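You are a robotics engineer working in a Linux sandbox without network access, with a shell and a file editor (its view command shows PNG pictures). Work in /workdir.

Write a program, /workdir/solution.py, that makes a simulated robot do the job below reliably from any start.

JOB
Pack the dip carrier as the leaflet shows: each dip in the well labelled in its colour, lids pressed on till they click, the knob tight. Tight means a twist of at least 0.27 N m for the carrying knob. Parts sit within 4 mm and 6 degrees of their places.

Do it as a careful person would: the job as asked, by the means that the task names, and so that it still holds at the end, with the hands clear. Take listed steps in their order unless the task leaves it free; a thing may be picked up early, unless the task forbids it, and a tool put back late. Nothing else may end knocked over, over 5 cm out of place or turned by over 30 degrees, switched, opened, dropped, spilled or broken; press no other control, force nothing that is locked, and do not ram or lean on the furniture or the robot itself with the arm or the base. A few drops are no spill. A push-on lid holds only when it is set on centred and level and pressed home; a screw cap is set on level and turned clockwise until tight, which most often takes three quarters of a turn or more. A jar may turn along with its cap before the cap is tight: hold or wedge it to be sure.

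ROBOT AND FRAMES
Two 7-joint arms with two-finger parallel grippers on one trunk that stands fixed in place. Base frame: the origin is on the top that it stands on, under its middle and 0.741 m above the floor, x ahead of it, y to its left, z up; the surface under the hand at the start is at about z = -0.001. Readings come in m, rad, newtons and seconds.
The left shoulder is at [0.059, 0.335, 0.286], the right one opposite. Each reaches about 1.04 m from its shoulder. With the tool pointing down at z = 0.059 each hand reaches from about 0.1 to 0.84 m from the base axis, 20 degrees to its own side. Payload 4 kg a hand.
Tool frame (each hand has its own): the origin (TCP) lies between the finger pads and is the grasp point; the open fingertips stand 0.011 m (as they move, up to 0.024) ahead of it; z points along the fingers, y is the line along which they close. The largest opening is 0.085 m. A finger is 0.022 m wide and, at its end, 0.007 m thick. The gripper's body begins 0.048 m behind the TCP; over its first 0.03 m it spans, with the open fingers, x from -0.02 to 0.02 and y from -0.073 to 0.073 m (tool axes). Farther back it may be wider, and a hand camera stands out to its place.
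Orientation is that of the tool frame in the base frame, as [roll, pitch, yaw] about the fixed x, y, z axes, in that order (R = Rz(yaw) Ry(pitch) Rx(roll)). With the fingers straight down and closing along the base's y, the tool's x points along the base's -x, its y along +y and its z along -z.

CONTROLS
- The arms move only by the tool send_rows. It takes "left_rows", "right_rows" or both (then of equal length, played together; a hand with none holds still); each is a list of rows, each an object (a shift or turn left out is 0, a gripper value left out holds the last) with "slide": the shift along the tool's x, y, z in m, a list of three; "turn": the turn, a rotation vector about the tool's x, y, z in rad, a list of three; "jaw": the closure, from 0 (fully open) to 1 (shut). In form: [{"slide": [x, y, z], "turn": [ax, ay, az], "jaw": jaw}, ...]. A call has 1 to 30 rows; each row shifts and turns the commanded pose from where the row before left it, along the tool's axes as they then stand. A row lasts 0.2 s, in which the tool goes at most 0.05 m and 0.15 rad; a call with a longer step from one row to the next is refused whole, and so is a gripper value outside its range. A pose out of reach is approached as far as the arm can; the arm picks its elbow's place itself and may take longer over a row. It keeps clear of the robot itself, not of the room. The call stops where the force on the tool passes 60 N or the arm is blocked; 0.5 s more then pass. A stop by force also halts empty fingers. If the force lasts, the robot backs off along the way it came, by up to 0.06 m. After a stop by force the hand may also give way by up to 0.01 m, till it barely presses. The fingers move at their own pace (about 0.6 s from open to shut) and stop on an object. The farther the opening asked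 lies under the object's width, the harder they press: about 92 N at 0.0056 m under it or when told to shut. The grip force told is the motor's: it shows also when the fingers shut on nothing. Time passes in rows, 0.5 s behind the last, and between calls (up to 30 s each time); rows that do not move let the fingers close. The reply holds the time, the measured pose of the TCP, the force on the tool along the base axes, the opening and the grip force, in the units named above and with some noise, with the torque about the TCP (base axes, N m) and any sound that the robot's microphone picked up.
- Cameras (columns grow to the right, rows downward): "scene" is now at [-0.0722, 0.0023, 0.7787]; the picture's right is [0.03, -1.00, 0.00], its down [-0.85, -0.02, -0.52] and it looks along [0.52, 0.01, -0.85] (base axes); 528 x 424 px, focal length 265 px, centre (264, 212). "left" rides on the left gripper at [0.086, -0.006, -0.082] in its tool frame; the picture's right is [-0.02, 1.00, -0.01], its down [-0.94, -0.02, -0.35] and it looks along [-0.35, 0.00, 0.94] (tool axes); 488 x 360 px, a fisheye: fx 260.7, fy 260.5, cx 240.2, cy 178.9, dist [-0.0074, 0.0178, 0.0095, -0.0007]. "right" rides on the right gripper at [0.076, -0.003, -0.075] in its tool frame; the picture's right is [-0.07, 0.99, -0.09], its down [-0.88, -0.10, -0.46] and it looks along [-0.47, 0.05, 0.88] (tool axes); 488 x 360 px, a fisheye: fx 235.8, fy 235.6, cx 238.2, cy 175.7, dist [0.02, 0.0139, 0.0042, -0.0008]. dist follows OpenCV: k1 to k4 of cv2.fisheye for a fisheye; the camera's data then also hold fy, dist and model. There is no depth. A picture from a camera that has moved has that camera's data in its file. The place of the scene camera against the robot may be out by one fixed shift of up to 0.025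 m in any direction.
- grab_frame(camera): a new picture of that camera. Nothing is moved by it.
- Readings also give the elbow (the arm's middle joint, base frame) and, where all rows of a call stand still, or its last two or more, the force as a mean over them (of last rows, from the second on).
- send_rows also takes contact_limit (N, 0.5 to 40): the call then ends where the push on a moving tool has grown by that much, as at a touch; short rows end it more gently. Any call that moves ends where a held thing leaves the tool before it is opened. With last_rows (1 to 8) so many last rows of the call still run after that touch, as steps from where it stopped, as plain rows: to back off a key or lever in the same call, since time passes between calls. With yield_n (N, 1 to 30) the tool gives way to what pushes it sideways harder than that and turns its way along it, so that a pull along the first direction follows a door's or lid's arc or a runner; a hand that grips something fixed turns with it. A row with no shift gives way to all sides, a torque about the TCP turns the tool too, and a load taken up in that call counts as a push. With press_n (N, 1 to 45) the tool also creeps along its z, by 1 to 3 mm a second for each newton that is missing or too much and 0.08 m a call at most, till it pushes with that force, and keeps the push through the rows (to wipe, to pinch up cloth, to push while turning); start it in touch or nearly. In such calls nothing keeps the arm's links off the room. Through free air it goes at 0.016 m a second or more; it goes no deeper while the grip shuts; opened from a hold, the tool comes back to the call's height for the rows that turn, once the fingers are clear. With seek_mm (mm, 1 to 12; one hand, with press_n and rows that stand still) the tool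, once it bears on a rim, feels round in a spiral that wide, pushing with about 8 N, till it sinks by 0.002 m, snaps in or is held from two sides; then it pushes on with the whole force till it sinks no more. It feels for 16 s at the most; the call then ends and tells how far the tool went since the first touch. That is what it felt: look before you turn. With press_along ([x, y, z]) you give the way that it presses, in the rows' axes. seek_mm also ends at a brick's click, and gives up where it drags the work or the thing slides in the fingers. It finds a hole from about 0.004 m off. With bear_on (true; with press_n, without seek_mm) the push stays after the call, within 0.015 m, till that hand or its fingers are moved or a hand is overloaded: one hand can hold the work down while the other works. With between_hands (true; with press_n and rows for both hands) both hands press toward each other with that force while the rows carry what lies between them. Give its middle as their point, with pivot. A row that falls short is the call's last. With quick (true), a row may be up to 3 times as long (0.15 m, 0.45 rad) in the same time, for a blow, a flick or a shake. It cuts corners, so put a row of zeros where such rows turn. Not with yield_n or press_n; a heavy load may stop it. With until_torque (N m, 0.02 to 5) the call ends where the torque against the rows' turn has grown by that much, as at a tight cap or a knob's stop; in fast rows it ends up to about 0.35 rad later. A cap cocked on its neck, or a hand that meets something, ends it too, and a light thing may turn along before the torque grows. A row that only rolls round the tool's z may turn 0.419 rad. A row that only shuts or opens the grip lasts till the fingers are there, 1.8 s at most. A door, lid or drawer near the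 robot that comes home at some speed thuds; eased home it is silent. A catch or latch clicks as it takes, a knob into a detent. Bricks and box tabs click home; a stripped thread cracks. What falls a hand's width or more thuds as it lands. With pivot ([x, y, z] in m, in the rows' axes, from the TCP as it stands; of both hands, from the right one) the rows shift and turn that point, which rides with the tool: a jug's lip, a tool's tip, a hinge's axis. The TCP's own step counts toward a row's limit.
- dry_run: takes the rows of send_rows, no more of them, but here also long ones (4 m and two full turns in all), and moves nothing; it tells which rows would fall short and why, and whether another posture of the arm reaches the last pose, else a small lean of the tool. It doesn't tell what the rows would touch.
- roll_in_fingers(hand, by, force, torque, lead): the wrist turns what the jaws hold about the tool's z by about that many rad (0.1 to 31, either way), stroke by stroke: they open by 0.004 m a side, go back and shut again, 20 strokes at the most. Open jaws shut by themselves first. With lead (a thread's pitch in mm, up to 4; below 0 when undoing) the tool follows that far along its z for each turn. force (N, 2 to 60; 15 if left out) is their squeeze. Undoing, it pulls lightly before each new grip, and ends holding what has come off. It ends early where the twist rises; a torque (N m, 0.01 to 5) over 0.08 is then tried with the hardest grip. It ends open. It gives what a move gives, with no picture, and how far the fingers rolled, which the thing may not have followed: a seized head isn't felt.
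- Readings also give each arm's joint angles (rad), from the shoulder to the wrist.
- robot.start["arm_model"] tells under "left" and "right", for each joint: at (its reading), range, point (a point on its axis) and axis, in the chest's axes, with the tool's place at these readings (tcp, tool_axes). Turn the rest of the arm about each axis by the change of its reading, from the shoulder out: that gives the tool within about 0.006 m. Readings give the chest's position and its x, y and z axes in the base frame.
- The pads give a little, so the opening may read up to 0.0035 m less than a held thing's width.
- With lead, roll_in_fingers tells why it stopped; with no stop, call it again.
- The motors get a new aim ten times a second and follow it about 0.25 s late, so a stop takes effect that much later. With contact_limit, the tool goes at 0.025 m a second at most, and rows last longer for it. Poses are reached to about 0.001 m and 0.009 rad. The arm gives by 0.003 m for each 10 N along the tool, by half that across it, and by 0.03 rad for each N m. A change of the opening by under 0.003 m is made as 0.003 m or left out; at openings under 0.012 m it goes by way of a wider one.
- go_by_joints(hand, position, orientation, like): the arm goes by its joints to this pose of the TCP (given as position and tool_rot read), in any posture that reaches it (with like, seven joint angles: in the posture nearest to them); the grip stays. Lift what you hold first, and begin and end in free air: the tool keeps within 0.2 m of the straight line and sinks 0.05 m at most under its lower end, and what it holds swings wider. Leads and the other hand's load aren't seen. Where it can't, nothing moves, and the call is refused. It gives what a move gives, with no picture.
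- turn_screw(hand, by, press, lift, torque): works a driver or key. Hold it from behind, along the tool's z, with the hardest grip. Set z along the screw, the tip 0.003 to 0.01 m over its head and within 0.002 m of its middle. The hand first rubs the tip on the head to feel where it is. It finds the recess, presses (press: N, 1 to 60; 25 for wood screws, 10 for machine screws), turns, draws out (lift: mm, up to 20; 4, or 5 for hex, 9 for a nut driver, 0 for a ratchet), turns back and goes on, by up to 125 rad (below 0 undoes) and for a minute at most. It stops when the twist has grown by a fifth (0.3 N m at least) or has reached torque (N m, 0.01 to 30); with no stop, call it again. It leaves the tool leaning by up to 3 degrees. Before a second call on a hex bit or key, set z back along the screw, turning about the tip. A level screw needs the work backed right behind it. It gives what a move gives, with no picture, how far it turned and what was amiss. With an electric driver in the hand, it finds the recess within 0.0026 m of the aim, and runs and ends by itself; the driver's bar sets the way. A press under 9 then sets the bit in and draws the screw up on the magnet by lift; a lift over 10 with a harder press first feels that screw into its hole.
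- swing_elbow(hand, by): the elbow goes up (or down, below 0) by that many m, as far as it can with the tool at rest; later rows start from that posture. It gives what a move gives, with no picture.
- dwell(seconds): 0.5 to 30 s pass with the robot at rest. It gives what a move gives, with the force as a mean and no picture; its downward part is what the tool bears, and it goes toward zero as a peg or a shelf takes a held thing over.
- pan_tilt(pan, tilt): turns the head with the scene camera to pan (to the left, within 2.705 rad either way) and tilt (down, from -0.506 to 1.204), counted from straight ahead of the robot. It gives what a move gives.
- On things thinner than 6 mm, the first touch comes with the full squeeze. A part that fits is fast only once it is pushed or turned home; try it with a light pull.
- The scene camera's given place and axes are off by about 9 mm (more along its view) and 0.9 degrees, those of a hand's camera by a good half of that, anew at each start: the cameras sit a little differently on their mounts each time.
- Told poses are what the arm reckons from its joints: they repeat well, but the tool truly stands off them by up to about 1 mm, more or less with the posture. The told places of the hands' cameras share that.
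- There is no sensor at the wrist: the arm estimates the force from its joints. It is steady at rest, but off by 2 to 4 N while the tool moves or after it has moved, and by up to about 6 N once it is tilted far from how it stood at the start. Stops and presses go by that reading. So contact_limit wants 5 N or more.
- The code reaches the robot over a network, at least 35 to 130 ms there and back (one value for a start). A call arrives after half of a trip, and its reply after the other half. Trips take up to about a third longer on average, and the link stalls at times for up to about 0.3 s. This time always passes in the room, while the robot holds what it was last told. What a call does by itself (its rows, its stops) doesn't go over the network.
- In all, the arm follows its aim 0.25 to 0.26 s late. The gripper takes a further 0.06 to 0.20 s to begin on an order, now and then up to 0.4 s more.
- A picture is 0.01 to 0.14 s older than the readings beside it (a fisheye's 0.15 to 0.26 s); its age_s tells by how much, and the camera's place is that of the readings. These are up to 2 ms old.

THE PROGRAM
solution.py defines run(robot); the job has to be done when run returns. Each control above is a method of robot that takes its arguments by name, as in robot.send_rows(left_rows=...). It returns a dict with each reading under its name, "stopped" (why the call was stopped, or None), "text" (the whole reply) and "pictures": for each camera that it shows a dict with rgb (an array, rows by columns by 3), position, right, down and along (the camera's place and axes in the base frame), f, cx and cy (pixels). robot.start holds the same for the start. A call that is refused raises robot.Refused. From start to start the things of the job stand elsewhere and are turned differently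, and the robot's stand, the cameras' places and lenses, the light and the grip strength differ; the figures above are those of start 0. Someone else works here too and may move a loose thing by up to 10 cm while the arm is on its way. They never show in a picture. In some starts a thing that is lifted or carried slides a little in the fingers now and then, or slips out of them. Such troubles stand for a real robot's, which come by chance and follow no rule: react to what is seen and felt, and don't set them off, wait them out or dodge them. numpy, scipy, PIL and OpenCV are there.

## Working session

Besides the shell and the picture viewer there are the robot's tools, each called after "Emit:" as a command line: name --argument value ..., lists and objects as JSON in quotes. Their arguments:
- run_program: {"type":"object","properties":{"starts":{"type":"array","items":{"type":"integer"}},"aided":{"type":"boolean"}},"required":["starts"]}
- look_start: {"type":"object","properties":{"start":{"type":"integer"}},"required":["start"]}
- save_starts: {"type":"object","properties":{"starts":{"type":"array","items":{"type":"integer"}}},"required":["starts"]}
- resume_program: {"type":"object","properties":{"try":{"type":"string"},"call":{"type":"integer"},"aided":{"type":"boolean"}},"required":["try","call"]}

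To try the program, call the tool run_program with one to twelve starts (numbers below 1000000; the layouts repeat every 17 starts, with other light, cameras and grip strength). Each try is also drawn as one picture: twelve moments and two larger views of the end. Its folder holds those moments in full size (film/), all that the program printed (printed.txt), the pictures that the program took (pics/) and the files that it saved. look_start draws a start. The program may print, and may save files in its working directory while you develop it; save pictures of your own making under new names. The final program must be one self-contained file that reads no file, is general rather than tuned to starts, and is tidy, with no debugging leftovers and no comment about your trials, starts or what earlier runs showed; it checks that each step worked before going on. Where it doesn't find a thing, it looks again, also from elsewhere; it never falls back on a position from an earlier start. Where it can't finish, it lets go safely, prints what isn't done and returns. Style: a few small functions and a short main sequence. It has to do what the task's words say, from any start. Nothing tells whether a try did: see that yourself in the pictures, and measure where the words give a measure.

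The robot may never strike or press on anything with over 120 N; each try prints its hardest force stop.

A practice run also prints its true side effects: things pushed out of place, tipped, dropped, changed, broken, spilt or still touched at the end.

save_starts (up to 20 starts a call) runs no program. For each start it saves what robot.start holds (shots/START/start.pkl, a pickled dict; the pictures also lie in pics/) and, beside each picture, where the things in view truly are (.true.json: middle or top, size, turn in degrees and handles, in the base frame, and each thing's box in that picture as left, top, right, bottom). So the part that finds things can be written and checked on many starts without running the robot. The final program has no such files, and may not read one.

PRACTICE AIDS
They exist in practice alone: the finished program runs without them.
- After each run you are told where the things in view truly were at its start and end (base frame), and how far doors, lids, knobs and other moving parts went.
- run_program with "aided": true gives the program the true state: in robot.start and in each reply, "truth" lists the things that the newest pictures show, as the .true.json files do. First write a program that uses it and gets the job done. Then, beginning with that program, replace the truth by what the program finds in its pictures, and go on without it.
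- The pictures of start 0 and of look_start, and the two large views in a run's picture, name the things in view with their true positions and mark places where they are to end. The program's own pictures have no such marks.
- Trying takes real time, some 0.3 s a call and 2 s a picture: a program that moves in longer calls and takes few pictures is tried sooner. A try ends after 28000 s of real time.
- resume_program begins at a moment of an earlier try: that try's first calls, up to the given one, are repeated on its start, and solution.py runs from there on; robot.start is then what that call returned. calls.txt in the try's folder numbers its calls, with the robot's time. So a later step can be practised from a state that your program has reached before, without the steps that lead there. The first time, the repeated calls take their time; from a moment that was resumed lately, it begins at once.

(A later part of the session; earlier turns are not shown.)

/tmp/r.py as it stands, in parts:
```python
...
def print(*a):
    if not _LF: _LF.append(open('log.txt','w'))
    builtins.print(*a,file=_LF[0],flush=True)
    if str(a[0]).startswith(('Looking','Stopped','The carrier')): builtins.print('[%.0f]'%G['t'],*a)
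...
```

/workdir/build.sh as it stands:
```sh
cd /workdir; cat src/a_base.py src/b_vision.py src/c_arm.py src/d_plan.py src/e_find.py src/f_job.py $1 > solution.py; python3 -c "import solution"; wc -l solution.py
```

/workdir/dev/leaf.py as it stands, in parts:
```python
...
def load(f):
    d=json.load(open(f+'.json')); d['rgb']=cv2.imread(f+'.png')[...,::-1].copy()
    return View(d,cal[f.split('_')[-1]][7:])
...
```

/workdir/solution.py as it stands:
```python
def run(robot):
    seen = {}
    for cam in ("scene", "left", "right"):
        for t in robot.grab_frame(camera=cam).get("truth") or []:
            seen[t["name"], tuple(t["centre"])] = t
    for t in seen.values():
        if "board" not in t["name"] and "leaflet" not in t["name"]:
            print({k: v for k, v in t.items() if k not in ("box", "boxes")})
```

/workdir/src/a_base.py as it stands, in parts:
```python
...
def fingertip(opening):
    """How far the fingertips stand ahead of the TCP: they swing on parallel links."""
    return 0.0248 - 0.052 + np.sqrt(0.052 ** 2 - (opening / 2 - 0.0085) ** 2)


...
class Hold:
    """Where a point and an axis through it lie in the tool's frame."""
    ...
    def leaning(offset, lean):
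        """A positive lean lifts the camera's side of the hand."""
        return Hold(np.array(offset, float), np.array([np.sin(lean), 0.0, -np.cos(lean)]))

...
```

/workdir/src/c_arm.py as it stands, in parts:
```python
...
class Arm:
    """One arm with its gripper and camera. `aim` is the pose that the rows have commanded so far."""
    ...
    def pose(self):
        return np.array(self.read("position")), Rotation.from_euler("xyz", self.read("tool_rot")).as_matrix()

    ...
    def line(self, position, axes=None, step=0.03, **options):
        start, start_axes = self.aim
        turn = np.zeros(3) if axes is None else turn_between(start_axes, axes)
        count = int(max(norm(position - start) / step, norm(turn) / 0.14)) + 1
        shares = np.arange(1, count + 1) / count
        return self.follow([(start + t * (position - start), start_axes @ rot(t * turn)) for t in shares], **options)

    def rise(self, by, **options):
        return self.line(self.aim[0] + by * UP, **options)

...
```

```bash
cd /workdir && python3 - <<'EOF'
import json,glob
for f in sorted(glob.glob('runs/044_start1006/pics/*.json')):
    n=int(f.split('/')[-1][:3])
    if 350<n<600: print(f.split('/')[-1],json.load(open(f))['position'])
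EOF
sed -n 314,503p runs/044_start1006/calls.txt | awk '{printf "%s:%s%s ", $1,$2,($4=="send_rows"?"":"("$4")")}'
```

```text
353_right.json [0.4778, -0.3086, 0.1814]
355_right.json [0.4618, -0.4369, 0.1814]
357_right.json [0.5165, -0.368, 0.1488]
367_right.json [0.4059, -0.0018, 0.1821]
388_right.json [0.3763, -0.2349, 0.1808]
390_right.json [0.3839, -0.3497, 0.1802]
392_right.json [0.4156, -0.2848, 0.1482]
402_right.json [0.3511, -0.0329, 0.1806]
419_right.json [0.5008, -0.2334, 0.1818]
421_right.json [0.5188, -0.3618, 0.1814]
423_right.json [0.5569, -0.2913, 0.1488]
433_right.json [0.4238, 0.0656, 0.1815]
452_right.json [0.3678, -0.3784, 0.1815]
454_right.json [0.3196, -0.467, 0.1738]
456_right.json [0.3801, -0.4052, 0.141]
467_right.json [0.2548, 0.0589, 0.1734]
486_right.json [0.3679, -0.127, 0.181]
488_right.json [0.4123, -0.2523, 0.1809]
491_right.json [0.4376, -0.1671, 0.1494]
501_right.json [0.4141, 0.0918, 0.1827]
521_right.json [0.4636, -0.1229, 0.1812]
523_right.json [0.5143, -0.2417, 0.1821]
525_right.json [0.5264, -0.1863, 0.1573]
535_right.json [0.3287, 0.0999, 0.1903]
554_left.json [0.451, 0.3277, 0.1836]
556_left.json [0.4264, 0.1957, 0.1832]
558_left.json [0.4615, 0.201, 0.1534]
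567_left.json [0.3786, 0.003, 0.1875]
577_left.json [0.4104, -0.0279, 0.1996]
583_right.json [0.3043, -0.1659, 0.2093]
586_right.json [0.328, -0.2703, 0.2022]
588_right.json [0.335, -0.1736, 0.1579]
597_right.json [0.3697, 0.0647, 0.1929]
314:498.0(grab_frame) 315:499.3 316:501.4 317:502.8 318:503.6 319:504.5 320:505.3 321:506.7 322:509.4 323:510.6 324:510.7(grab_frame) 325:511.6 326:512.4 327:513.2 328:514.3 329:515.9 330:517.8 331:519.4 332:520.4 333:521.4 334:523.1 335:524.3 336:525.7 337:527.6 338:528.8 339:530.0 340:531.3 341:533.1 342:537.1 343:538.6 344:538.7(grab_frame) 345:541.4 346:541.5(grab_frame) 347:544.4 348:544.5(grab_frame) 349:545.8 350:547.9 351:549.1 352:549.9 353:550.7 354:551.6 355:553.0 356:556.0 357:556.1(grab_frame) 358:557.0 359:557.8 360:558.6 361:559.7 362:561.3 363:563.1 364:564.2 365:565.2 366:566.2 367:567.9 368:569.1 369:570.5 370:572.5 371:574.1 372:578.3 373:578.4(grab_frame) 374:580.5 375:580.6(grab_frame) 376:583.6 377:583.7(grab_frame) 378:585.1 379:587.1 380:588.5 381:589.4 382:590.2 383:591.0 384:592.5 385:595.1 386:596.6 387:596.7(grab_frame) 388:597.8 389:599.4 390:601.4 391:602.4 392:603.4 393:604.5 394:606.1 395:607.8 396:609.3 397:611.2 398:612.5 399:613.7 400:614.9 401:616.8 402:620.4 403:623.0 404:624.4 405:624.5(grab_frame) 406:627.6 407:627.7(grab_frame) 408:631.1 409:631.2(grab_frame) 410:632.5 411:634.6 412:636.0 413:636.8 414:637.6 415:638.5 416:639.9 417:642.7 418:645.8 419:645.9(grab_frame) 420:646.8 421:647.6 422:648.4 423:649.5 424:651.1 425:653.1 426:654.6 427:655.7 428:656.7 429:658.3 430:660.0 431:661.4 432:663.3 433:664.5 434:665.8 435:667.4 436:670.8 437:672.8 438:672.9(grab_frame) 439:675.2 440:675.3(grab_frame) 441:678.4 442:678.5(grab_frame) 443:679.9 444:681.9 445:683.1 446:684.0 447:684.8 448:685.6 449:687.1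 450:689.9 451:691.1 452:691.2(grab_frame) 453:692.1 454:692.9 455:693.7 456:695.5 457:697.2 458:699.2 459:700.8 460:701.8 461:702.8 462:704.5 463:705.7 464:707.1 465:709.1 466:710.3 467:711.5 468:713.3 469:717.6 470:719.0 471:719.1(grab_frame) 472:721.2 473:721.4(grab_frame) 474:724.9 475:725.0(grab_frame) 476:726.4 477:728.4 478:730.1 479:730.9 480:731.7 481:732.6 482:734.0 483:737.0 484:738.2 485:738.3(grab_frame) 486:739.2 487:740.1 488:740.9 489:742.0 490:743.6 491:745.6 492:746.6 493:747.7 494:748.7 495:750.3 496:753.7 497:756.4 498:759.1 499:761.8(go_by_joints) 500:764.2 501:767.6 502:770.2 503:770.3(grab_frame) 
```

Emit:
resume_program --try "044_start1006" --call 372 --aided true

```text
start 1006: the program ran to its end; ended at 579 s after 3 calls; force stops 0; side effects: none; picture: runs/046_start1006/film.png
truly, at the start (base frame, m): dip carrier middle [0.347, 0.028, 0.029], turned -86.0 degrees; barbecue dip middle [0.196, 0.415, 0.018], turned 4.0 degrees; garlic dip middle [0.415, 0.388, 0.018], turned 89.0 degrees; chili dip middle [0.254, 0.239, 0.018], turned 54.0 degrees; mustard dip middle [0.2, 0.301, 0.018], turned 146.0 degrees; herb dip middle [0.321, 0.223, 0.018], turned 103.0 degrees; curry dip middle [0.31, 0.317, 0.018], turned -47.0 degrees; keeper disc middle [0.408, 0.264, 0.008], turned -127.0 degrees; dip lid middle [0.48, -0.305, 0.005], turned 138.0 degrees; dip lid middle [0.461, -0.198, 0.005], turned 110.0 degrees; dip lid middle [0.29, -0.385, 0.005], turned 15.0 degrees; dip lid middle [0.367, -0.201, 0.005], turned 16.0 degrees; dip lid middle [0.337, -0.299, 0.005], turned -45.0 degrees; dip lid middle [0.437, -0.372, 0.005], turned -7.0 degrees; carrying knob middle [0.257, -0.223, 0.02], turned 139.0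 degrees; dip lid board middle [0.386, -0.269, -0.005], turned -83.0 degrees
truly, at the end (base frame, m): dip carrier middle [0.347, 0.028, 0.029], turned -86.0 degrees; barbecue dip middle [0.276, 0.023, 0.014], turned -131.0 degrees; garlic dip middle [0.317, -0.037, 0.014], turned 14.0 degrees; chili dip middle [0.388, -0.031, 0.014], turned 39.0 degrees; mustard dip middle [0.42, 0.033, 0.014], turned 93.0 degrees; herb dip middle [0.379, 0.093, 0.014], turned 65.0 degrees; curry dip middle [0.308, 0.087, 0.014], turned -84.0 degrees; keeper disc middle [0.408, 0.264, 0.008], turned -127.0 degrees; dip lid middle [0.48, -0.305, 0.005], turned 138.0 degrees; dip lid middle [0.461, -0.198, 0.005], turned 110.0 degrees; dip lid middle [0.29, -0.385, 0.005], turned 15.0 degrees; dip lid middle [0.367, -0.201, 0.005], turned 16.0 degrees; dip lid middle [0.318, -0.037, 0.033], turned -52.0 degrees; dip lid middle [0.388, -0.031, 0.031], turned 45.0 degrees; carrying knob middle [0.257, -0.223, 0.02], turned 139.0 degrees; dip lid board middle [0.386, -0.269, -0.005], turned -83.0 degrees
{'name': 'dip carrier', 'centre': [0.347, 0.028, 0.029], 'size': [0.244, 0.244, 0.077], 'yaw': -86.0, 'tilt': 0, 'foot_top_z': [-0.009, 0.067]}
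{'name': 'barbecue dip', 'centre': [0.276, 0.023, 0.014], 'size': [0.05, 0.05, 0.036], 'yaw': -131.0, 'tilt': 0, 'foot_top_z': [-0.003, 0.032]}
{'name': 'garlic dip', 'centre': [0.317, -0.037, 0.014], 'size': [0.05, 0.05, 0.036], 'yaw': 14.0, 'tilt': 0, 'foot_top_z': [-0.003, 0.032]}
{'name': 'chili dip', 'centre': [0.388, -0.031, 0.014], 'size': [0.05, 0.05, 0.036], 'yaw': 39.0, 'tilt': 0, 'foot_top_z': [-0.003, 0.032]}
{'name': 'mustard dip', 'centre': [0.42, 0.033, 0.014], 'size': [0.05, 0.05, 0.036], 'yaw': 93.0, 'tilt': 0, 'foot_top_z': [-0.003, 0.032]}
{'name': 'herb dip', 'centre': [0.379, 0.093, 0.014], 'size': [0.05, 0.05, 0.036], 'yaw': 65.0, 'tilt': 0, 'foot_top_z': [-0.003, 0.032]}
{'name': 'curry dip', 'centre': [0.308, 0.087, 0.014], 'size': [0.05, 0.05, 0.036], 'yaw': -84.0, 'tilt': 0, 'foot_top_z': [-0.003, 0.032]}
{'name': 'keeper disc', 'centre': [0.408, 0.264, 0.008], 'size': [0.11, 0.11, 0.016], 'yaw': -127.0, 'tilt': 0, 'foot_top_z': [0.0, 0.016]}
{'name': 'dip lid', 'centre': [0.48, -0.305, 0.005], 'size': [0.056, 0.056, 0.01], 'yaw': 138.0, 'tilt': 0, 'foot_top_z': [0.0, 0.01]}
{'name': 'dip lid', 'centre': [0.461, -0.198, 0.005], 'size': [0.056, 0.056, 0.01], 'yaw': 110.0, 'tilt': 0, 'foot_top_z': [0.0, 0.01]}
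{'name': 'dip lid', 'centre': [0.29, -0.385, 0.005], 'size': [0.056, 0.056, 0.01], 'yaw': 15.0, 'tilt': 0, 'foot_top_z': [0.0, 0.01]}
{'name': 'dip lid', 'centre': [0.367, -0.201, 0.005], 'size': [0.056, 0.056, 0.01], 'yaw': 16.0, 'tilt': 0, 'foot_top_z': [0.0, 0.01]}
{'name': 'dip lid', 'centre': [0.318, -0.037, 0.033], 'size': [0.056, 0.056, 0.01], 'yaw': -52.0, 'tilt': 0, 'foot_top_z': [0.028, 0.038]}
{'name': 'dip lid', 'centre': [0.388, -0.031, 0.031], 'size': [0.056, 0.056, 0.01], 'yaw': 45.0, 'tilt': 0, 'foot_top_z': [0.026, 0.036]}
{'name': 'carrying knob', 'centre': [0.257, -0.223, 0.02], 'size': [0.038, 0.038, 0.04], 'yaw': 139.0, 'tilt': 0, 'foot_top_z': [0.0, 0.04]}
```

Emit:
resume_program --try "044_start1006" --call 503 --aided true

```text
start 1006: the program ran to its end; ended at 771 s after 3 calls; force stops 0; side effects: none; picture: runs/047_start1006/film.png
truly, at the start (base frame, m): dip carrier middle [0.347, 0.028, 0.029], turned -86.0 degrees; barbecue dip middle [0.196, 0.415, 0.018], turned 4.0 degrees; garlic dip middle [0.415, 0.388, 0.018], turned 89.0 degrees; chili dip middle [0.254, 0.239, 0.018], turned 54.0 degrees; mustard dip middle [0.2, 0.301, 0.018], turned 146.0 degrees; herb dip middle [0.321, 0.223, 0.018], turned 103.0 degrees; curry dip middle [0.31, 0.317, 0.018], turned -47.0 degrees; keeper disc middle [0.408, 0.264, 0.008], turned -127.0 degrees; dip lid middle [0.48, -0.305, 0.005], turned 138.0 degrees; dip lid middle [0.461, -0.198, 0.005], turned 110.0 degrees; dip lid middle [0.29, -0.385, 0.005], turned 15.0 degrees; dip lid middle [0.367, -0.201, 0.005], turned 16.0 degrees; dip lid middle [0.337, -0.299, 0.005], turned -45.0 degrees; dip lid middle [0.437, -0.372, 0.005], turned -7.0 degrees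; carrying knob middle [0.257, -0.223, 0.02], turned 139.0 degrees; dip lid board middle [0.386, -0.269, -0.005], turned -83.0 degrees
truly, at the end (base frame, m): dip carrier middle [0.348, 0.028, 0.029], turned -86.0 degrees; barbecue dip middle [0.276, 0.022, 0.014], turned -132.0 degrees; garlic dip middle [0.317, -0.037, 0.014], turned 14.0 degrees; chili dip middle [0.389, -0.031, 0.014], turned 39.0 degrees; mustard dip middle [0.42, 0.033, 0.014], turned 92.0 degrees; herb dip middle [0.379, 0.092, 0.014], turned 66.0 degrees; curry dip middle [0.309, 0.088, 0.014], turned -86.0 degrees; keeper disc middle [0.408, 0.264, 0.008], turned -127.0 degrees; dip lid middle [0.42, 0.033, 0.031], turned -154.0 degrees; dip lid middle [0.309, 0.088, 0.031], turned 125.0 degrees; dip lid middle [0.276, 0.022, 0.031], turned 142.0 degrees; dip lid middle [0.379, 0.092, 0.031], turned -14.0 degrees; dip lid middle [0.318, -0.037, 0.033], turned -52.0 degrees; dip pot board middle [0.332, 0.312, -0.005], turned -84.0 degrees; apple wood dust tin middle [0.58, 0.571, 0.05], turned -40.0 degrees; dip leaflet middle [0.609, 0.051, 0.123], turned -84.0 degrees
{'name': 'dip carrier', 'centre': [0.348, 0.028, 0.029], 'size': [0.244, 0.244, 0.077], 'yaw': -86.0, 'tilt': 0, 'foot_top_z': [-0.009, 0.067]}
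{'name': 'barbecue dip', 'centre': [0.276, 0.022, 0.014], 'size': [0.05, 0.05, 0.036], 'yaw': -132.0, 'tilt': 0, 'foot_top_z': [-0.003, 0.032]}
{'name': 'garlic dip', 'centre': [0.317, -0.037, 0.014], 'size': [0.05, 0.05, 0.036], 'yaw': 14.0, 'tilt': 0, 'foot_top_z': [-0.003, 0.032]}
{'name': 'chili dip', 'centre': [0.389, -0.031, 0.014], 'size': [0.05, 0.05, 0.036], 'yaw': 39.0, 'tilt': 0, 'foot_top_z': [-0.003, 0.032]}
{'name': 'mustard dip', 'centre': [0.42, 0.033, 0.014], 'size': [0.05, 0.05, 0.036], 'yaw': 92.0, 'tilt': 0, 'foot_top_z': [-0.003, 0.032]}
{'name': 'herb dip', 'centre': [0.379, 0.092, 0.014], 'size': [0.05, 0.05, 0.036], 'yaw': 66.0, 'tilt': 0, 'foot_top_z': [-0.003, 0.032]}
{'name': 'curry dip', 'centre': [0.309, 0.088, 0.014], 'size': [0.05, 0.05, 0.036], 'yaw': -86.0, 'tilt': 0, 'foot_top_z': [-0.003, 0.032]}
{'name': 'keeper disc', 'centre': [0.408, 0.264, 0.008], 'size': [0.11, 0.11, 0.016], 'yaw': -127.0, 'tilt': 0, 'foot_top_z': [0.0, 0.016]}
{'name': 'dip lid', 'centre': [0.42, 0.033, 0.031], 'size': [0.056, 0.056, 0.01], 'yaw': -154.0, 'tilt': 0, 'foot_top_z': [0.026, 0.036]}
{'name': 'dip lid', 'centre': [0.309, 0.088, 0.031], 'size': [0.056, 0.056, 0.01], 'yaw': 125.0, 'tilt': 0, 'foot_top_z': [0.026, 0.036]}
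{'name': 'dip lid', 'centre': [0.276, 0.022, 0.031], 'size': [0.056, 0.056, 0.01], 'yaw': 142.0, 'tilt': 0, 'foot_top_z': [0.026, 0.036]}
{'name': 'dip lid', 'centre': [0.379, 0.092, 0.031], 'size': [0.056, 0.056, 0.01], 'yaw': -14.0, 'tilt': 0, 'foot_top_z': [0.026, 0.036]}
{'name': 'dip lid', 'centre': [0.318, -0.037, 0.033], 'size': [0.056, 0.056, 0.01], 'yaw': -52.0, 'tilt': 0, 'foot_top_z': [0.028, 0.038]}
{'name': 'dip lid', 'centre': [0.389, -0.031, 0.031], 'size': [0.056, 0.056, 0.01], 'yaw': 45.0, 'tilt': 0, 'foot_top_z': [0.026, 0.036]}
{'name': 'carrying knob', 'centre': [0.257, -0.223, 0.02], 'size': [0.038, 0.038, 0.04], 'yaw': 139.0, 'tilt': 0, 'foot_top_z': [0.0, 0.04]}
{'name': 'apple wood dust tin', 'centre': [0.58, 0.571, 0.05], 'size': [0.091, 0.091, 0.119], 'yaw': -40.0, 'tilt': 0, 'foot_top_z': [-0.009, 0.11]}
```

```bash
cd /workdir && cat > dev/probe.py <<'EOF'
def run(robot):
    print([l for l in robot.start["text"].splitlines() if not l.startswith(("left", "chest", "head", "right_joint", "right_elbow"))])
    seen = {}
    for cam in ("scene", "right"):
        for t in robot.grab_frame(camera=cam).get("truth") or []:
            seen[t["name"], tuple(t["centre"])] = t
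    for t in seen.values():
        if abs(t["centre"][0] - 0.318) + abs(t["centre"][1] + 0.037) < 0.02:
            print({k: v for k, v in t.items() if k not in ("box", "boxes", "size")})
EOF
cp dev/probe.py solution.py
```

```text
(no output)
```

Emit:
resume_program --try "044_start1006" --call 363 --aided true

```text
start 1006: the program ran to its end; ended at 563 s after 2 calls; force stops 0; side effects: dips lid4 is still touched; picture: runs/048_start1006/film.png
truly, at the start (base frame, m): dip carrier middle [0.347, 0.028, 0.029], turned -86.0 degrees; barbecue dip middle [0.196, 0.415, 0.018], turned 4.0 degrees; garlic dip middle [0.415, 0.388, 0.018], turned 89.0 degrees; chili dip middle [0.254, 0.239, 0.018], turned 54.0 degrees; mustard dip middle [0.2, 0.301, 0.018], turned 146.0 degrees; herb dip middle [0.321, 0.223, 0.018], turned 103.0 degrees; curry dip middle [0.31, 0.317, 0.018], turned -47.0 degrees; keeper disc middle [0.408, 0.264, 0.008], turned -127.0 degrees; dip lid middle [0.48, -0.305, 0.005], turned 138.0 degrees; dip lid middle [0.461, -0.198, 0.005], turned 110.0 degrees; dip lid middle [0.29, -0.385, 0.005], turned 15.0 degrees; dip lid middle [0.367, -0.201, 0.005], turned 16.0 degrees; dip lid middle [0.337, -0.299, 0.005], turned -45.0 degrees; dip lid middle [0.437, -0.372, 0.005], turned -7.0 degrees; carrying knob middle [0.257, -0.223, 0.02], turned 139.0 degrees; dip lid board middle [0.386, -0.269, -0.005], turned -83.0 degrees
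truly, at the end (base frame, m): dip carrier middle [0.347, 0.028, 0.029], turned -86.0 degrees; barbecue dip middle [0.276, 0.023, 0.014], turned -131.0 degrees; garlic dip middle [0.317, -0.037, 0.014], turned 13.0 degrees; chili dip middle [0.388, -0.031, 0.014], turned 39.0 degrees; mustard dip middle [0.42, 0.033, 0.014], turned 93.0 degrees; herb dip middle [0.379, 0.093, 0.014], turned 65.0 degrees; curry dip middle [0.308, 0.087, 0.014], turned -84.0 degrees; keeper disc middle [0.408, 0.264, 0.008], turned -127.0 degrees; dip lid middle [0.48, -0.305, 0.005], turned 138.0 degrees; dip lid middle [0.461, -0.198, 0.005], turned 110.0 degrees; dip lid middle [0.29, -0.385, 0.005], turned 15.0 degrees; dip lid middle [0.367, -0.201, 0.005], turned 16.0 degrees; dip lid middle [0.318, -0.037, 0.033], turned -52.0 degrees; dip lid middle [0.388, -0.031, 0.031], turned 45.0 degrees; carrying knob middle [0.257, -0.223, 0.02], turned 139.0 degrees; dip lid board middle [0.386, -0.269, -0.005], turned -83.0 degrees
['time_s: 563.1', 'right_position: [0.3172, -0.0378, 0.0496]', 'right_tool_rot: [-3.136, -0.029, -0.002]', 'right_force: [-1.6, -0.5, 2.9]', 'right_ft_torque: [0.07, -0.16, -0.02]', 'right_grip_width: 0.0556', 'right_gripper_force: 17.1', "right joints allow a turn about the tool's z of: [3.316, -5.061]", "stopped in row 6 (right hand): the force on the tool changed by as much as was asked; the commanded pose now lies on the row's line, as far along as the tool got"]
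{'name': 'garlic dip', 'centre': [0.317, -0.037, 0.014], 'yaw': 13.0, 'tilt': 0, 'foot_top_z': [-0.004, 0.032]}
{'name': 'dip lid', 'centre': [0.318, -0.037, 0.033], 'yaw': -52.0, 'tilt': 1, 'foot_top_z': [0.027, 0.038]}
```

Emit:
resume_program --try "044_start1006" --call 370 --aided true

```text
start 1006: the program ran to its end; ended at 573 s after 2 calls; force stops 0; side effects: dips lid4 is still touched; picture: runs/049_start1006/film.png
truly, at the start (base frame, m): dip carrier middle [0.347, 0.028, 0.029], turned -86.0 degrees; barbecue dip middle [0.196, 0.415, 0.018], turned 4.0 degrees; garlic dip middle [0.415, 0.388, 0.018], turned 89.0 degrees; chili dip middle [0.254, 0.239, 0.018], turned 54.0 degrees; mustard dip middle [0.2, 0.301, 0.018], turned 146.0 degrees; herb dip middle [0.321, 0.223, 0.018], turned 103.0 degrees; curry dip middle [0.31, 0.317, 0.018], turned -47.0 degrees; keeper disc middle [0.408, 0.264, 0.008], turned -127.0 degrees; dip lid middle [0.48, -0.305, 0.005], turned 138.0 degrees; dip lid middle [0.461, -0.198, 0.005], turned 110.0 degrees; dip lid middle [0.29, -0.385, 0.005], turned 15.0 degrees; dip lid middle [0.367, -0.201, 0.005], turned 16.0 degrees; dip lid middle [0.337, -0.299, 0.005], turned -45.0 degrees; dip lid middle [0.437, -0.372, 0.005], turned -7.0 degrees; carrying knob middle [0.257, -0.223, 0.02], turned 139.0 degrees; dip lid board middle [0.386, -0.269, -0.005], turned -83.0 degrees
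truly, at the end (base frame, m): dip carrier middle [0.347, 0.028, 0.029], turned -86.0 degrees; barbecue dip middle [0.276, 0.023, 0.014], turned -131.0 degrees; garlic dip middle [0.317, -0.037, 0.014], turned 14.0 degrees; chili dip middle [0.388, -0.031, 0.014], turned 39.0 degrees; mustard dip middle [0.42, 0.033, 0.014], turned 93.0 degrees; herb dip middle [0.379, 0.093, 0.014], turned 65.0 degrees; curry dip middle [0.308, 0.087, 0.014], turned -84.0 degrees; keeper disc middle [0.408, 0.264, 0.008], turned -127.0 degrees; dip lid middle [0.48, -0.305, 0.005], turned 138.0 degrees; dip lid middle [0.461, -0.198, 0.005], turned 110.0 degrees; dip lid middle [0.29, -0.385, 0.005], turned 15.0 degrees; dip lid middle [0.367, -0.201, 0.005], turned 16.0 degrees; dip lid middle [0.318, -0.037, 0.033], turned -52.0 degrees; dip lid middle [0.388, -0.031, 0.031], turned 45.0 degrees; carrying knob middle [0.257, -0.223, 0.02], turned 139.0 degrees; dip lid board middle [0.386, -0.269, -0.005], turned -83.0 degrees
['time_s: 572.5', 'right_position: [0.3174, -0.0382, 0.0609]', 'right_tool_rot: [-3.14, -0.002, -0.002]', 'right_force: [-0.9, -1.4, 2.0]', 'right_ft_torque: [0.26, -0.06, 0.17]', 'right_grip_width: 0.02', 'right_gripper_force: 0.1', "right joints allow a turn about the tool's z of: [3.316, -5.061]", 'heard: snap', "stopped in row 6 (right hand): the force on the tool changed by as much as was asked; the commanded pose now lies on the row's line, as far along as the tool got"]
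{'name': 'garlic dip', 'centre': [0.317, -0.037, 0.014], 'yaw': 14.0, 'tilt': 0, 'foot_top_z': [-0.004, 0.032]}
{'name': 'dip lid', 'centre': [0.318, -0.037, 0.033], 'yaw': -52.0, 'tilt': 0, 'foot_top_z': [0.027, 0.038]}
```

```bash
cd /workdir && cat > dev/probe2.py <<'EOF'
def show(robot, r, tag):
    T = [t for t in robot.grab_frame(camera="right").get("truth") or [] if abs(t["centre"][0] - 0.318) + abs(t["centre"][1] + 0.037) < 0.02]
    print(tag, r["right_position"][2], r["right_force"], [l[:40] for l in r["text"].splitlines() if l.startswith(("heard", "stopped"))], [(t["name"][-3:], t["centre"][2], t["foot_top_z"], t["yaw"]) for t in T])
def run(robot):
    show(robot, robot.start, "start")
    show(robot, robot.send_rows(right_rows=[{"slide": [0, 0, -0.004]}, {}, {}]), "up")
    for i in range(14):
        show(robot, robot.send_rows(right_rows=[{"slide": [0, 0, 0.001]}, {}]), i)
    show(robot, robot.send_rows(right_rows=[{"slide": [0, 0, -0.02]}, {}, {}]), "up")
EOF
cp dev/probe2.py solution.py; grep -h pressed runs/0[2-4]*/log.txt | sed 's/[][,]/ /g' | awk '{print int($4/4)*4}' | sort -n | uniq -c
```

```text
     18 0
      2 4
      7 8
      6 12
      4 16
     14 20
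     21 24
     14 28
     12 32
      8 36
     10 40
      3 44
```

Emit:
resume_program --try "044_start1006" --call 370 --aided true

```text
start 1006: the program ran to its end; ended at 592 s after 33 calls; force stops 0; side effects: the hand isn't clear of dips garlic; picture: runs/050_start1006/film.png
truly, at the start (base frame, m): dip carrier middle [0.347, 0.028, 0.029], turned -86.0 degrees; barbecue dip middle [0.196, 0.415, 0.018], turned 4.0 degrees; garlic dip middle [0.415, 0.388, 0.018], turned 89.0 degrees; chili dip middle [0.254, 0.239, 0.018], turned 54.0 degrees; mustard dip middle [0.2, 0.301, 0.018], turned 146.0 degrees; herb dip middle [0.321, 0.223, 0.018], turned 103.0 degrees; curry dip middle [0.31, 0.317, 0.018], turned -47.0 degrees; keeper disc middle [0.408, 0.264, 0.008], turned -127.0 degrees; dip lid middle [0.48, -0.305, 0.005], turned 138.0 degrees; dip lid middle [0.461, -0.198, 0.005], turned 110.0 degrees; dip lid middle [0.29, -0.385, 0.005], turned 15.0 degrees; dip lid middle [0.367, -0.201, 0.005], turned 16.0 degrees; dip lid middle [0.337, -0.299, 0.005], turned -45.0 degrees; dip lid middle [0.437, -0.372, 0.005], turned -7.0 degrees; carrying knob middle [0.257, -0.223, 0.02], turned 139.0 degrees; dip lid board middle [0.386, -0.269, -0.005], turned -83.0 degrees
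truly, at the end (base frame, m): dip carrier middle [0.348, 0.028, 0.029], turned -86.0 degrees; barbecue dip middle [0.276, 0.023, 0.014], turned -131.0 degrees; garlic dip middle [0.317, -0.037, 0.014], turned 14.0 degrees; chili dip middle [0.389, -0.031, 0.014], turned 39.0 degrees; mustard dip middle [0.42, 0.033, 0.014], turned 93.0 degrees; herb dip middle [0.379, 0.093, 0.014], turned 65.0 degrees; curry dip middle [0.308, 0.087, 0.014], turned -84.0 degrees; keeper disc middle [0.408, 0.264, 0.008], turned -127.0 degrees; dip lid middle [0.48, -0.305, 0.005], turned 138.0 degrees; dip lid middle [0.461, -0.198, 0.005], turned 110.0 degrees; dip lid middle [0.29, -0.385, 0.005], turned 15.0 degrees; dip lid middle [0.367, -0.201, 0.005], turned 16.0 degrees; dip lid middle [0.317, -0.037, 0.033], turned -52.0 degrees; dip lid middle [0.389, -0.031, 0.031], turned 45.0 degrees; carrying knob middle [0.257, -0.223, 0.02], turned 139.0 degrees; dip lid board middle [0.386, -0.269, -0.005], turned -83.0 degrees
start 0.0609 [-0.9, -1.4, 2.0] ['heard: snap', 'stopped in row 6 (right hand): the force'] [('dip', 0.014, [-0.004, 0.032], 14.0), ('lid', 0.033, [0.027, 0.038], -52.0)]
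up 0.0646 [0.0, -0.5, 0.0] [] [('dip', 0.014, [-0.003, 0.032], 14.0), ('lid', 0.033, [0.028, 0.038], -52.0)]
0 0.0638 [0.1, -0.9, 0.5] [] [('dip', 0.014, [-0.003, 0.032], 14.0), ('lid', 0.033, [0.028, 0.038], -52.0)]
1 0.0629 [0.8, -1.4, 0.7] [] [('dip', 0.014, [-0.003, 0.032], 14.0), ('lid', 0.033, [0.028, 0.038], -52.0)]
2 0.0617 [-0.2, -1.5, 0.1] [] [('dip', 0.014, [-0.003, 0.032], 14.0), ('lid', 0.033, [0.028, 0.038], -52.0)]
3 0.0612 [-0.3, -1.2, 1.8] [] [('dip', 0.014, [-0.004, 0.033], 14.0), ('lid', 0.033, [0.027, 0.038], -52.0)]
4 0.061 [-0.5, -1.3, 3.3] [] [('dip', 0.014, [-0.004, 0.032], 14.0), ('lid', 0.033, [0.027, 0.038], -52.0)]
5 0.0609 [-0.9, -1.9, 5.7] [] [('dip', 0.014, [-0.004, 0.032], 14.0), ('lid', 0.032, [0.027, 0.038], -52.0)]
6 0.0608 [-1.3, -2.3, 8.0] [] [('dip', 0.014, [-0.004, 0.032], 14.0), ('lid', 0.032, [0.027, 0.037], -52.0)]
7 0.0608 [-1.7, -2.8, 10.3] [] [('dip', 0.014, [-0.004, 0.032], 14.0), ('lid', 0.032, [0.027, 0.037], -52.0)]
8 0.0607 [-2.1, -3.1, 12.7] [] [('dip', 0.014, [-0.004, 0.032], 14.0), ('lid', 0.032, [0.027, 0.037], -52.0)]
9 0.0606 [-2.5, -3.6, 15.0] [] [('dip', 0.014, [-0.004, 0.032], 14.0), ('lid', 0.032, [0.027, 0.037], -52.0)]
10 0.0606 [-1.7, -3.3, 16.8] [] [('dip', 0.014, [-0.004, 0.032], 14.0), ('lid', 0.032, [0.027, 0.037], -52.0)]
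11 0.0605 [-1.9, -3.6, 19.1] [] [('dip', 0.014, [-0.004, 0.032], 14.0), ('lid', 0.032, [0.027, 0.037], -52.0)]
12 0.0604 [-2.5, -4.1, 21.3] [] [('dip', 0.014, [-0.004, 0.032], 13.0), ('lid', 0.032, [0.027, 0.037], -52.0)]
13 0.0604 [-3.6, -3.5, 23.7] [] [('dip', 0.014, [-0.004, 0.032], 14.0), ('lid', 0.032, [0.027, 0.037], -52.0)]
up 0.0707 [-0.8, -2.6, 0.9] [] [('dip', 0.014, [-0.003, 0.032], 14.0), ('lid', 0.033, [0.028, 0.038], -52.0)]
```

```bash
cd /workdir && cat > dev/probe3.py <<'EOF'
def show(robot, r, tag):
    T = [t for t in robot.grab_frame(camera="right").get("truth") or [] if abs(t["centre"][0] - 0.318) + abs(t["centre"][1] + 0.037) < 0.02]
    print(tag, r["right_position"][2], r["right_force"], r["right_gripper_force"], [l[:40] for l in r["text"].splitlines() if l.startswith(("heard", "stopped"))], [(t["name"][-3:], t["centre"], t["foot_top_z"], t["yaw"]) for t in T])
def run(robot):
    show(robot, robot.send_rows(right_rows=[{"slide": [0, 0, -0.004]}, {}, {}]), "up")
    show(robot, robot.send_rows(right_rows=[{"jaw": 1-0.068/0.085}, {}]), "open")
    show(robot, robot.send_rows(right_rows=[{"slide": [0, 0, 0.015]}, {}, {}]), "down")
    show(robot, robot.send_rows(right_rows=[{"jaw": 1-0.0525/0.085}, {}]), "grip")
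    show(robot, robot.send_rows(right_rows=[{"slide": [0, 0, -0.003]}]*3+[{}, {}]), "lift")
EOF
cp dev/probe3.py solution.py
```

```text
(no output)
```

Emit:
resume_program --try "044_start1006" --call 370 --aided true

```text
start 1006: the program ran to its end; ended at 580 s after 10 calls; force stops 0; side effects: dips lid4 is still touched; picture: runs/051_start1006/film.png
truly, at the start (base frame, m): dip carrier middle [0.347, 0.028, 0.029], turned -86.0 degrees; barbecue dip middle [0.196, 0.415, 0.018], turned 4.0 degrees; garlic dip middle [0.415, 0.388, 0.018], turned 89.0 degrees; chili dip middle [0.254, 0.239, 0.018], turned 54.0 degrees; mustard dip middle [0.2, 0.301, 0.018], turned 146.0 degrees; herb dip middle [0.321, 0.223, 0.018], turned 103.0 degrees; curry dip middle [0.31, 0.317, 0.018], turned -47.0 degrees; keeper disc middle [0.408, 0.264, 0.008], turned -127.0 degrees; dip lid middle [0.48, -0.305, 0.005], turned 138.0 degrees; dip lid middle [0.461, -0.198, 0.005], turned 110.0 degrees; dip lid middle [0.29, -0.385, 0.005], turned 15.0 degrees; dip lid middle [0.367, -0.201, 0.005], turned 16.0 degrees; dip lid middle [0.337, -0.299, 0.005], turned -45.0 degrees; dip lid middle [0.437, -0.372, 0.005], turned -7.0 degrees; carrying knob middle [0.257, -0.223, 0.02], turned 139.0 degrees; dip lid board middle [0.386, -0.269, -0.005], turned -83.0 degrees
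truly, at the end (base frame, m): dip carrier middle [0.347, 0.028, 0.029], turned -86.0 degrees; barbecue dip middle [0.276, 0.023, 0.014], turned -131.0 degrees; garlic dip middle [0.317, -0.038, 0.023], turned 13.0 degrees; chili dip middle [0.388, -0.031, 0.014], turned 39.0 degrees; mustard dip middle [0.42, 0.033, 0.014], turned 93.0 degrees; herb dip middle [0.379, 0.093, 0.014], turned 65.0 degrees; curry dip middle [0.308, 0.087, 0.014], turned -84.0 degrees; keeper disc middle [0.408, 0.264, 0.008], turned -127.0 degrees; dip lid middle [0.48, -0.305, 0.005], turned 138.0 degrees; dip lid middle [0.461, -0.198, 0.005], turned 110.0 degrees; dip lid middle [0.29, -0.385, 0.005], turned 15.0 degrees; dip lid middle [0.367, -0.201, 0.005], turned 16.0 degrees; dip lid middle [0.318, -0.038, 0.041], turned -52.0 degrees; dip lid middle [0.388, -0.031, 0.031], turned 45.0 degrees; carrying knob middle [0.257, -0.223, 0.02], turned 139.0 degrees; dip lid board middle [0.386, -0.269, -0.005], turned -83.0 degrees
up 0.0644 [-0.3, -1.5, -0.8] 0.1 [] [('dip', [0.317, -0.037, 0.014], [-0.003, 0.032], 14.0), ('lid', [0.318, -0.037, 0.033], [0.028, 0.038], -52.0)]
open 0.0643 [-0.2, -1.5, -0.7] 0.0 [] [('dip', [0.317, -0.037, 0.014], [-0.003, 0.032], 14.0), ('lid', [0.318, -0.037, 0.033], [0.028, 0.038], -52.0)]
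down 0.0497 [0.6, -2.3, 1.2] 0.1 [] [('dip', [0.317, -0.037, 0.014], [-0.003, 0.032], 14.0), ('lid', [0.318, -0.037, 0.033], [0.028, 0.038], -52.0)]
grip 0.05 [0.5, -2.6, 1.4] 17.0 [] [('dip', [0.317, -0.038, 0.014], [-0.004, 0.032], 13.0), ('lid', [0.318, -0.038, 0.033], [0.028, 0.038], -52.0)]
lift 0.059 [0.1, -2.4, 1.3] 17.5 [] [('dip', [0.317, -0.037, 0.023], [0.005, 0.041], 13.0), ('lid', [0.318, -0.038, 0.041], [0.036, 0.047], -52.0)]
```

```bash
cd /workdir && cat > dev/probe4.py <<'EOF'

def show(robot, r, tag, s):
    T = [t for t in robot.grab_frame(camera=s).get("truth") or [] if abs(t["centre"][0] - 0.318) + abs(t["centre"][1] + 0.037) < 0.02]
    print(tag, r[s+"_position"][2], r[s+"_force"], r[s+"_gripper_force"], [l[:40] for l in r["text"].splitlines() if l.startswith(("heard", "stopped"))], [(t["name"][-3:], t["centre"], t["foot_top_z"], t["yaw"]) for t in T])
def run(robot):
    t=robot.start["time_s"]
    if t<565:
        show(robot, robot.send_rows(right_rows=[{"slide": [0, 0, -0.003]}]*3+[{}, {}]), "lift", "right")
    elif t<600:
        for i in range(11):
            show(robot, robot.send_rows(right_rows=[{"slide": [0, 0, 0.002]}, {}]), i, "right")
        show(robot, robot.send_rows(right_rows=[{"slide": [0, 0, -0.026]}, {}, {}]), "up", "right")
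        robot.send_rows(right_rows=[{"jaw": 1-0.068/0.085}, {}])
        robot.send_rows(right_rows=[{"slide": [0, 0, 0.015]}, {}, {}])
        show(robot, robot.send_rows(right_rows=[{"jaw": 1-0.0525/0.085}, {}]), "grip", "right")
        show(robot, robot.send_rows(right_rows=[{"turn": [0, 0, 0.05]}]*3+[{}, {}]), "twist", "right")
    else:
        first=robot.start; 
        class R:
            start=dict(first); Refused=robot.Refused; send_rows=robot.send_rows; grab_frame=robot.grab_frame
        arm=Arm(R,"left")
        p,A=Hold.leaning([0,0,fingertip(0)],0).pose(np.array([0.317,-0.039,0.15]),np.radians(-115+180))
        arm.line(p,A,opening=0.0,settle=True); arm.rise(-0.105,settle=True)
        for i in range(12):
            arm.rise(-0.002); show(robot,arm.reply,i,"left")
        arm.rise(0.1); show(robot,arm.reply,"up","left")
EOF
sh build.sh dev/probe4.py
```

```text
1443 solution.py
```

Emit:
resume_program --try "044_start1006" --call 363 --aided true

```text
start 1006: the program ran to its end; ended at 565 s after 2 calls; force stops 0; side effects: dips lid4 is still touched; picture: runs/052_start1006/film.png
truly, at the start (base frame, m): dip carrier middle [0.347, 0.028, 0.029], turned -86.0 degrees; barbecue dip middle [0.196, 0.415, 0.018], turned 4.0 degrees; garlic dip middle [0.415, 0.388, 0.018], turned 89.0 degrees; chili dip middle [0.254, 0.239, 0.018], turned 54.0 degrees; mustard dip middle [0.2, 0.301, 0.018], turned 146.0 degrees; herb dip middle [0.321, 0.223, 0.018], turned 103.0 degrees; curry dip middle [0.31, 0.317, 0.018], turned -47.0 degrees; keeper disc middle [0.408, 0.264, 0.008], turned -127.0 degrees; dip lid middle [0.48, -0.305, 0.005], turned 138.0 degrees; dip lid middle [0.461, -0.198, 0.005], turned 110.0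 degrees; dip lid middle [0.29, -0.385, 0.005], turned 15.0 degrees; dip lid middle [0.367, -0.201, 0.005], turned 16.0 degrees; dip lid middle [0.337, -0.299, 0.005], turned -45.0 degrees; dip lid middle [0.437, -0.372, 0.005], turned -7.0 degrees; carrying knob middle [0.257, -0.223, 0.02], turned 139.0 degrees; dip lid board middle [0.386, -0.269, -0.005], turned -83.0 degrees
truly, at the end (base frame, m): dip carrier middle [0.347, 0.028, 0.029], turned -86.0 degrees; barbecue dip middle [0.276, 0.023, 0.014], turned -131.0 degrees; garlic dip middle [0.317, -0.037, 0.014], turned 14.0 degrees; chili dip middle [0.388, -0.031, 0.014], turned 39.0 degrees; mustard dip middle [0.42, 0.033, 0.014], turned 93.0 degrees; herb dip middle [0.379, 0.093, 0.014], turned 65.0 degrees; curry dip middle [0.308, 0.087, 0.014], turned -84.0 degrees; keeper disc middle [0.408, 0.264, 0.008], turned -127.0 degrees; dip lid middle [0.48, -0.305, 0.005], turned 138.0 degrees; dip lid middle [0.461, -0.198, 0.005], turned 110.0 degrees; dip lid middle [0.29, -0.385, 0.005], turned 15.0 degrees; dip lid middle [0.367, -0.201, 0.005], turned 16.0 degrees; dip lid middle [0.318, -0.037, 0.041], turned -52.0 degrees; dip lid middle [0.388, -0.031, 0.031], turned 45.0 degrees; carrying knob middle [0.257, -0.223, 0.02], turned 139.0 degrees; dip lid board middle [0.386, -0.269, -0.005], turned -83.0 degrees
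lift 0.0583 [-1.7, -0.4, 0.7] 17.0 [] [('dip', [0.317, -0.037, 0.014], [-0.003, 0.032], 14.0), ('lid', [0.318, -0.037, 0.041], [0.036, 0.046], -52.0)]
```

Emit:
resume_program --try "044_start1006" --call 370 --aided true

```text
start 1006: the program ran to its end; ended at 594 s after 30 calls; force stops 0; side effects: dips lid4 is still touched; picture: runs/053_start1006/film.png
truly, at the start (base frame, m): dip carrier middle [0.347, 0.028, 0.029], turned -86.0 degrees; barbecue dip middle [0.196, 0.415, 0.018], turned 4.0 degrees; garlic dip middle [0.415, 0.388, 0.018], turned 89.0 degrees; chili dip middle [0.254, 0.239, 0.018], turned 54.0 degrees; mustard dip middle [0.2, 0.301, 0.018], turned 146.0 degrees; herb dip middle [0.321, 0.223, 0.018], turned 103.0 degrees; curry dip middle [0.31, 0.317, 0.018], turned -47.0 degrees; keeper disc middle [0.408, 0.264, 0.008], turned -127.0 degrees; dip lid middle [0.48, -0.305, 0.005], turned 138.0 degrees; dip lid middle [0.461, -0.198, 0.005], turned 110.0 degrees; dip lid middle [0.29, -0.385, 0.005], turned 15.0 degrees; dip lid middle [0.367, -0.201, 0.005], turned 16.0 degrees; dip lid middle [0.337, -0.299, 0.005], turned -45.0 degrees; dip lid middle [0.437, -0.372, 0.005], turned -7.0 degrees; carrying knob middle [0.257, -0.223, 0.02], turned 139.0 degrees; dip lid board middle [0.386, -0.269, -0.005], turned -83.0 degrees
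truly, at the end (base frame, m): dip carrier middle [0.348, 0.029, 0.029], turned -86.0 degrees; barbecue dip middle [0.277, 0.024, 0.014], turned -131.0 degrees; garlic dip middle [0.317, -0.037, 0.015], turned 5.0 degrees; chili dip middle [0.389, -0.03, 0.014], turned 39.0 degrees; mustard dip middle [0.421, 0.033, 0.014], turned 93.0 degrees; herb dip middle [0.38, 0.093, 0.014], turned 65.0 degrees; curry dip middle [0.309, 0.088, 0.014], turned -84.0 degrees; keeper disc middle [0.408, 0.264, 0.008], turned -127.0 degrees; dip lid middle [0.48, -0.305, 0.005], turned 138.0 degrees; dip lid middle [0.461, -0.198, 0.005], turned 110.0 degrees; dip lid middle [0.29, -0.385, 0.005], turned 15.0 degrees; dip lid middle [0.367, -0.201, 0.005], turned 16.0 degrees; dip lid middle [0.318, -0.037, 0.033], turned -60.0 degrees; dip lid middle [0.389, -0.03, 0.031], turned 45.0 degrees; carrying knob middle [0.257, -0.223, 0.02], turned 139.0 degrees; dip lid board middle [0.386, -0.269, -0.005], turned -83.0 degrees
0 0.0608 [-2.6, -2.6, 5.6] 0.3 [] [('dip', [0.317, -0.037, 0.014], [-0.004, 0.032], 14.0), ('lid', [0.318, -0.037, 0.032], [0.027, 0.038], -52.0)]
1 0.0607 [-2.3, -2.7, 10.0] 0.1 [] [('dip', [0.317, -0.037, 0.014], [-0.004, 0.032], 14.0), ('lid', [0.318, -0.037, 0.032], [0.027, 0.037], -52.0)]
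2 0.0607 [-2.9, -3.3, 14.5] 1.3 [] [('dip', [0.318, -0.037, 0.014], [-0.004, 0.032], 14.0), ('lid', [0.318, -0.037, 0.032], [0.027, 0.037], -52.0)]
3 0.0606 [-3.8, -4.2, 19.0] 1.7 [] [('dip', [0.318, -0.037, 0.014], [-0.004, 0.032], 13.0), ('lid', [0.318, -0.037, 0.032], [0.027, 0.037], -52.0)]
4 0.0602 [-4.4, -5.1, 23.9] 2.7 [] [('dip', [0.318, -0.036, 0.014], [-0.004, 0.032], 13.0), ('lid', [0.318, -0.036, 0.032], [0.027, 0.037], -52.0)]
5 0.0602 [-5.8, -4.7, 26.1] 2.8 [] [('dip', [0.318, -0.036, 0.014], [-0.004, 0.032], 14.0), ('lid', [0.318, -0.036, 0.032], [0.027, 0.037], -52.0)]
6 0.0602 [-7.1, -6.7, 34.4] 13.3 [] [('dip', [0.318, -0.036, 0.014], [-0.004, 0.032], 14.0), ('lid', [0.318, -0.036, 0.032], [0.027, 0.037], -52.0)]
7 0.0601 [-6.2, -6.5, 35.2] 4.9 [] [('dip', [0.318, -0.036, 0.014], [-0.004, 0.032], 14.0), ('lid', [0.318, -0.036, 0.032], [0.027, 0.037], -52.0)]
8 0.06 [-7.0, -6.9, 39.0] 5.5 [] [('dip', [0.318, -0.036, 0.014], [-0.004, 0.032], 14.0), ('lid', [0.318, -0.036, 0.032], [0.027, 0.037], -52.0)]
9 0.0597 [-7.5, -6.6, 43.4] 4.6 [] [('dip', [0.318, -0.035, 0.014], [-0.004, 0.032], 14.0), ('lid', [0.318, -0.035, 0.032], [0.027, 0.038], -52.0)]
10 0.0596 [-8.0, -7.6, 47.8] 4.3 [] [('dip', [0.318, -0.035, 0.014], [-0.004, 0.032], 14.0), ('lid', [0.318, -0.035, 0.032], [0.027, 0.038], -52.0)]
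up 0.065 [-1.0, -1.6, -0.3] 0.1 ['stopped in row 3 (right hand): the held '] [('dip', [0.318, -0.035, 0.014], [-0.003, 0.032], 14.0), ('lid', [0.318, -0.036, 0.033], [0.028, 0.038], -52.0)]
grip 0.0502 [1.7, -0.7, 1.2] 16.7 [] [('dip', [0.317, -0.037, 0.014], [-0.004, 0.032], 14.0), ('lid', [0.317, -0.037, 0.033], [0.027, 0.038], -52.0)]
twist 0.0502 [0.5, -0.9, 2.0] 17.4 [] [('dip', [0.317, -0.037, 0.015], [-0.004, 0.033], 5.0), ('lid', [0.318, -0.037, 0.033], [0.028, 0.038], -60.0)]
```

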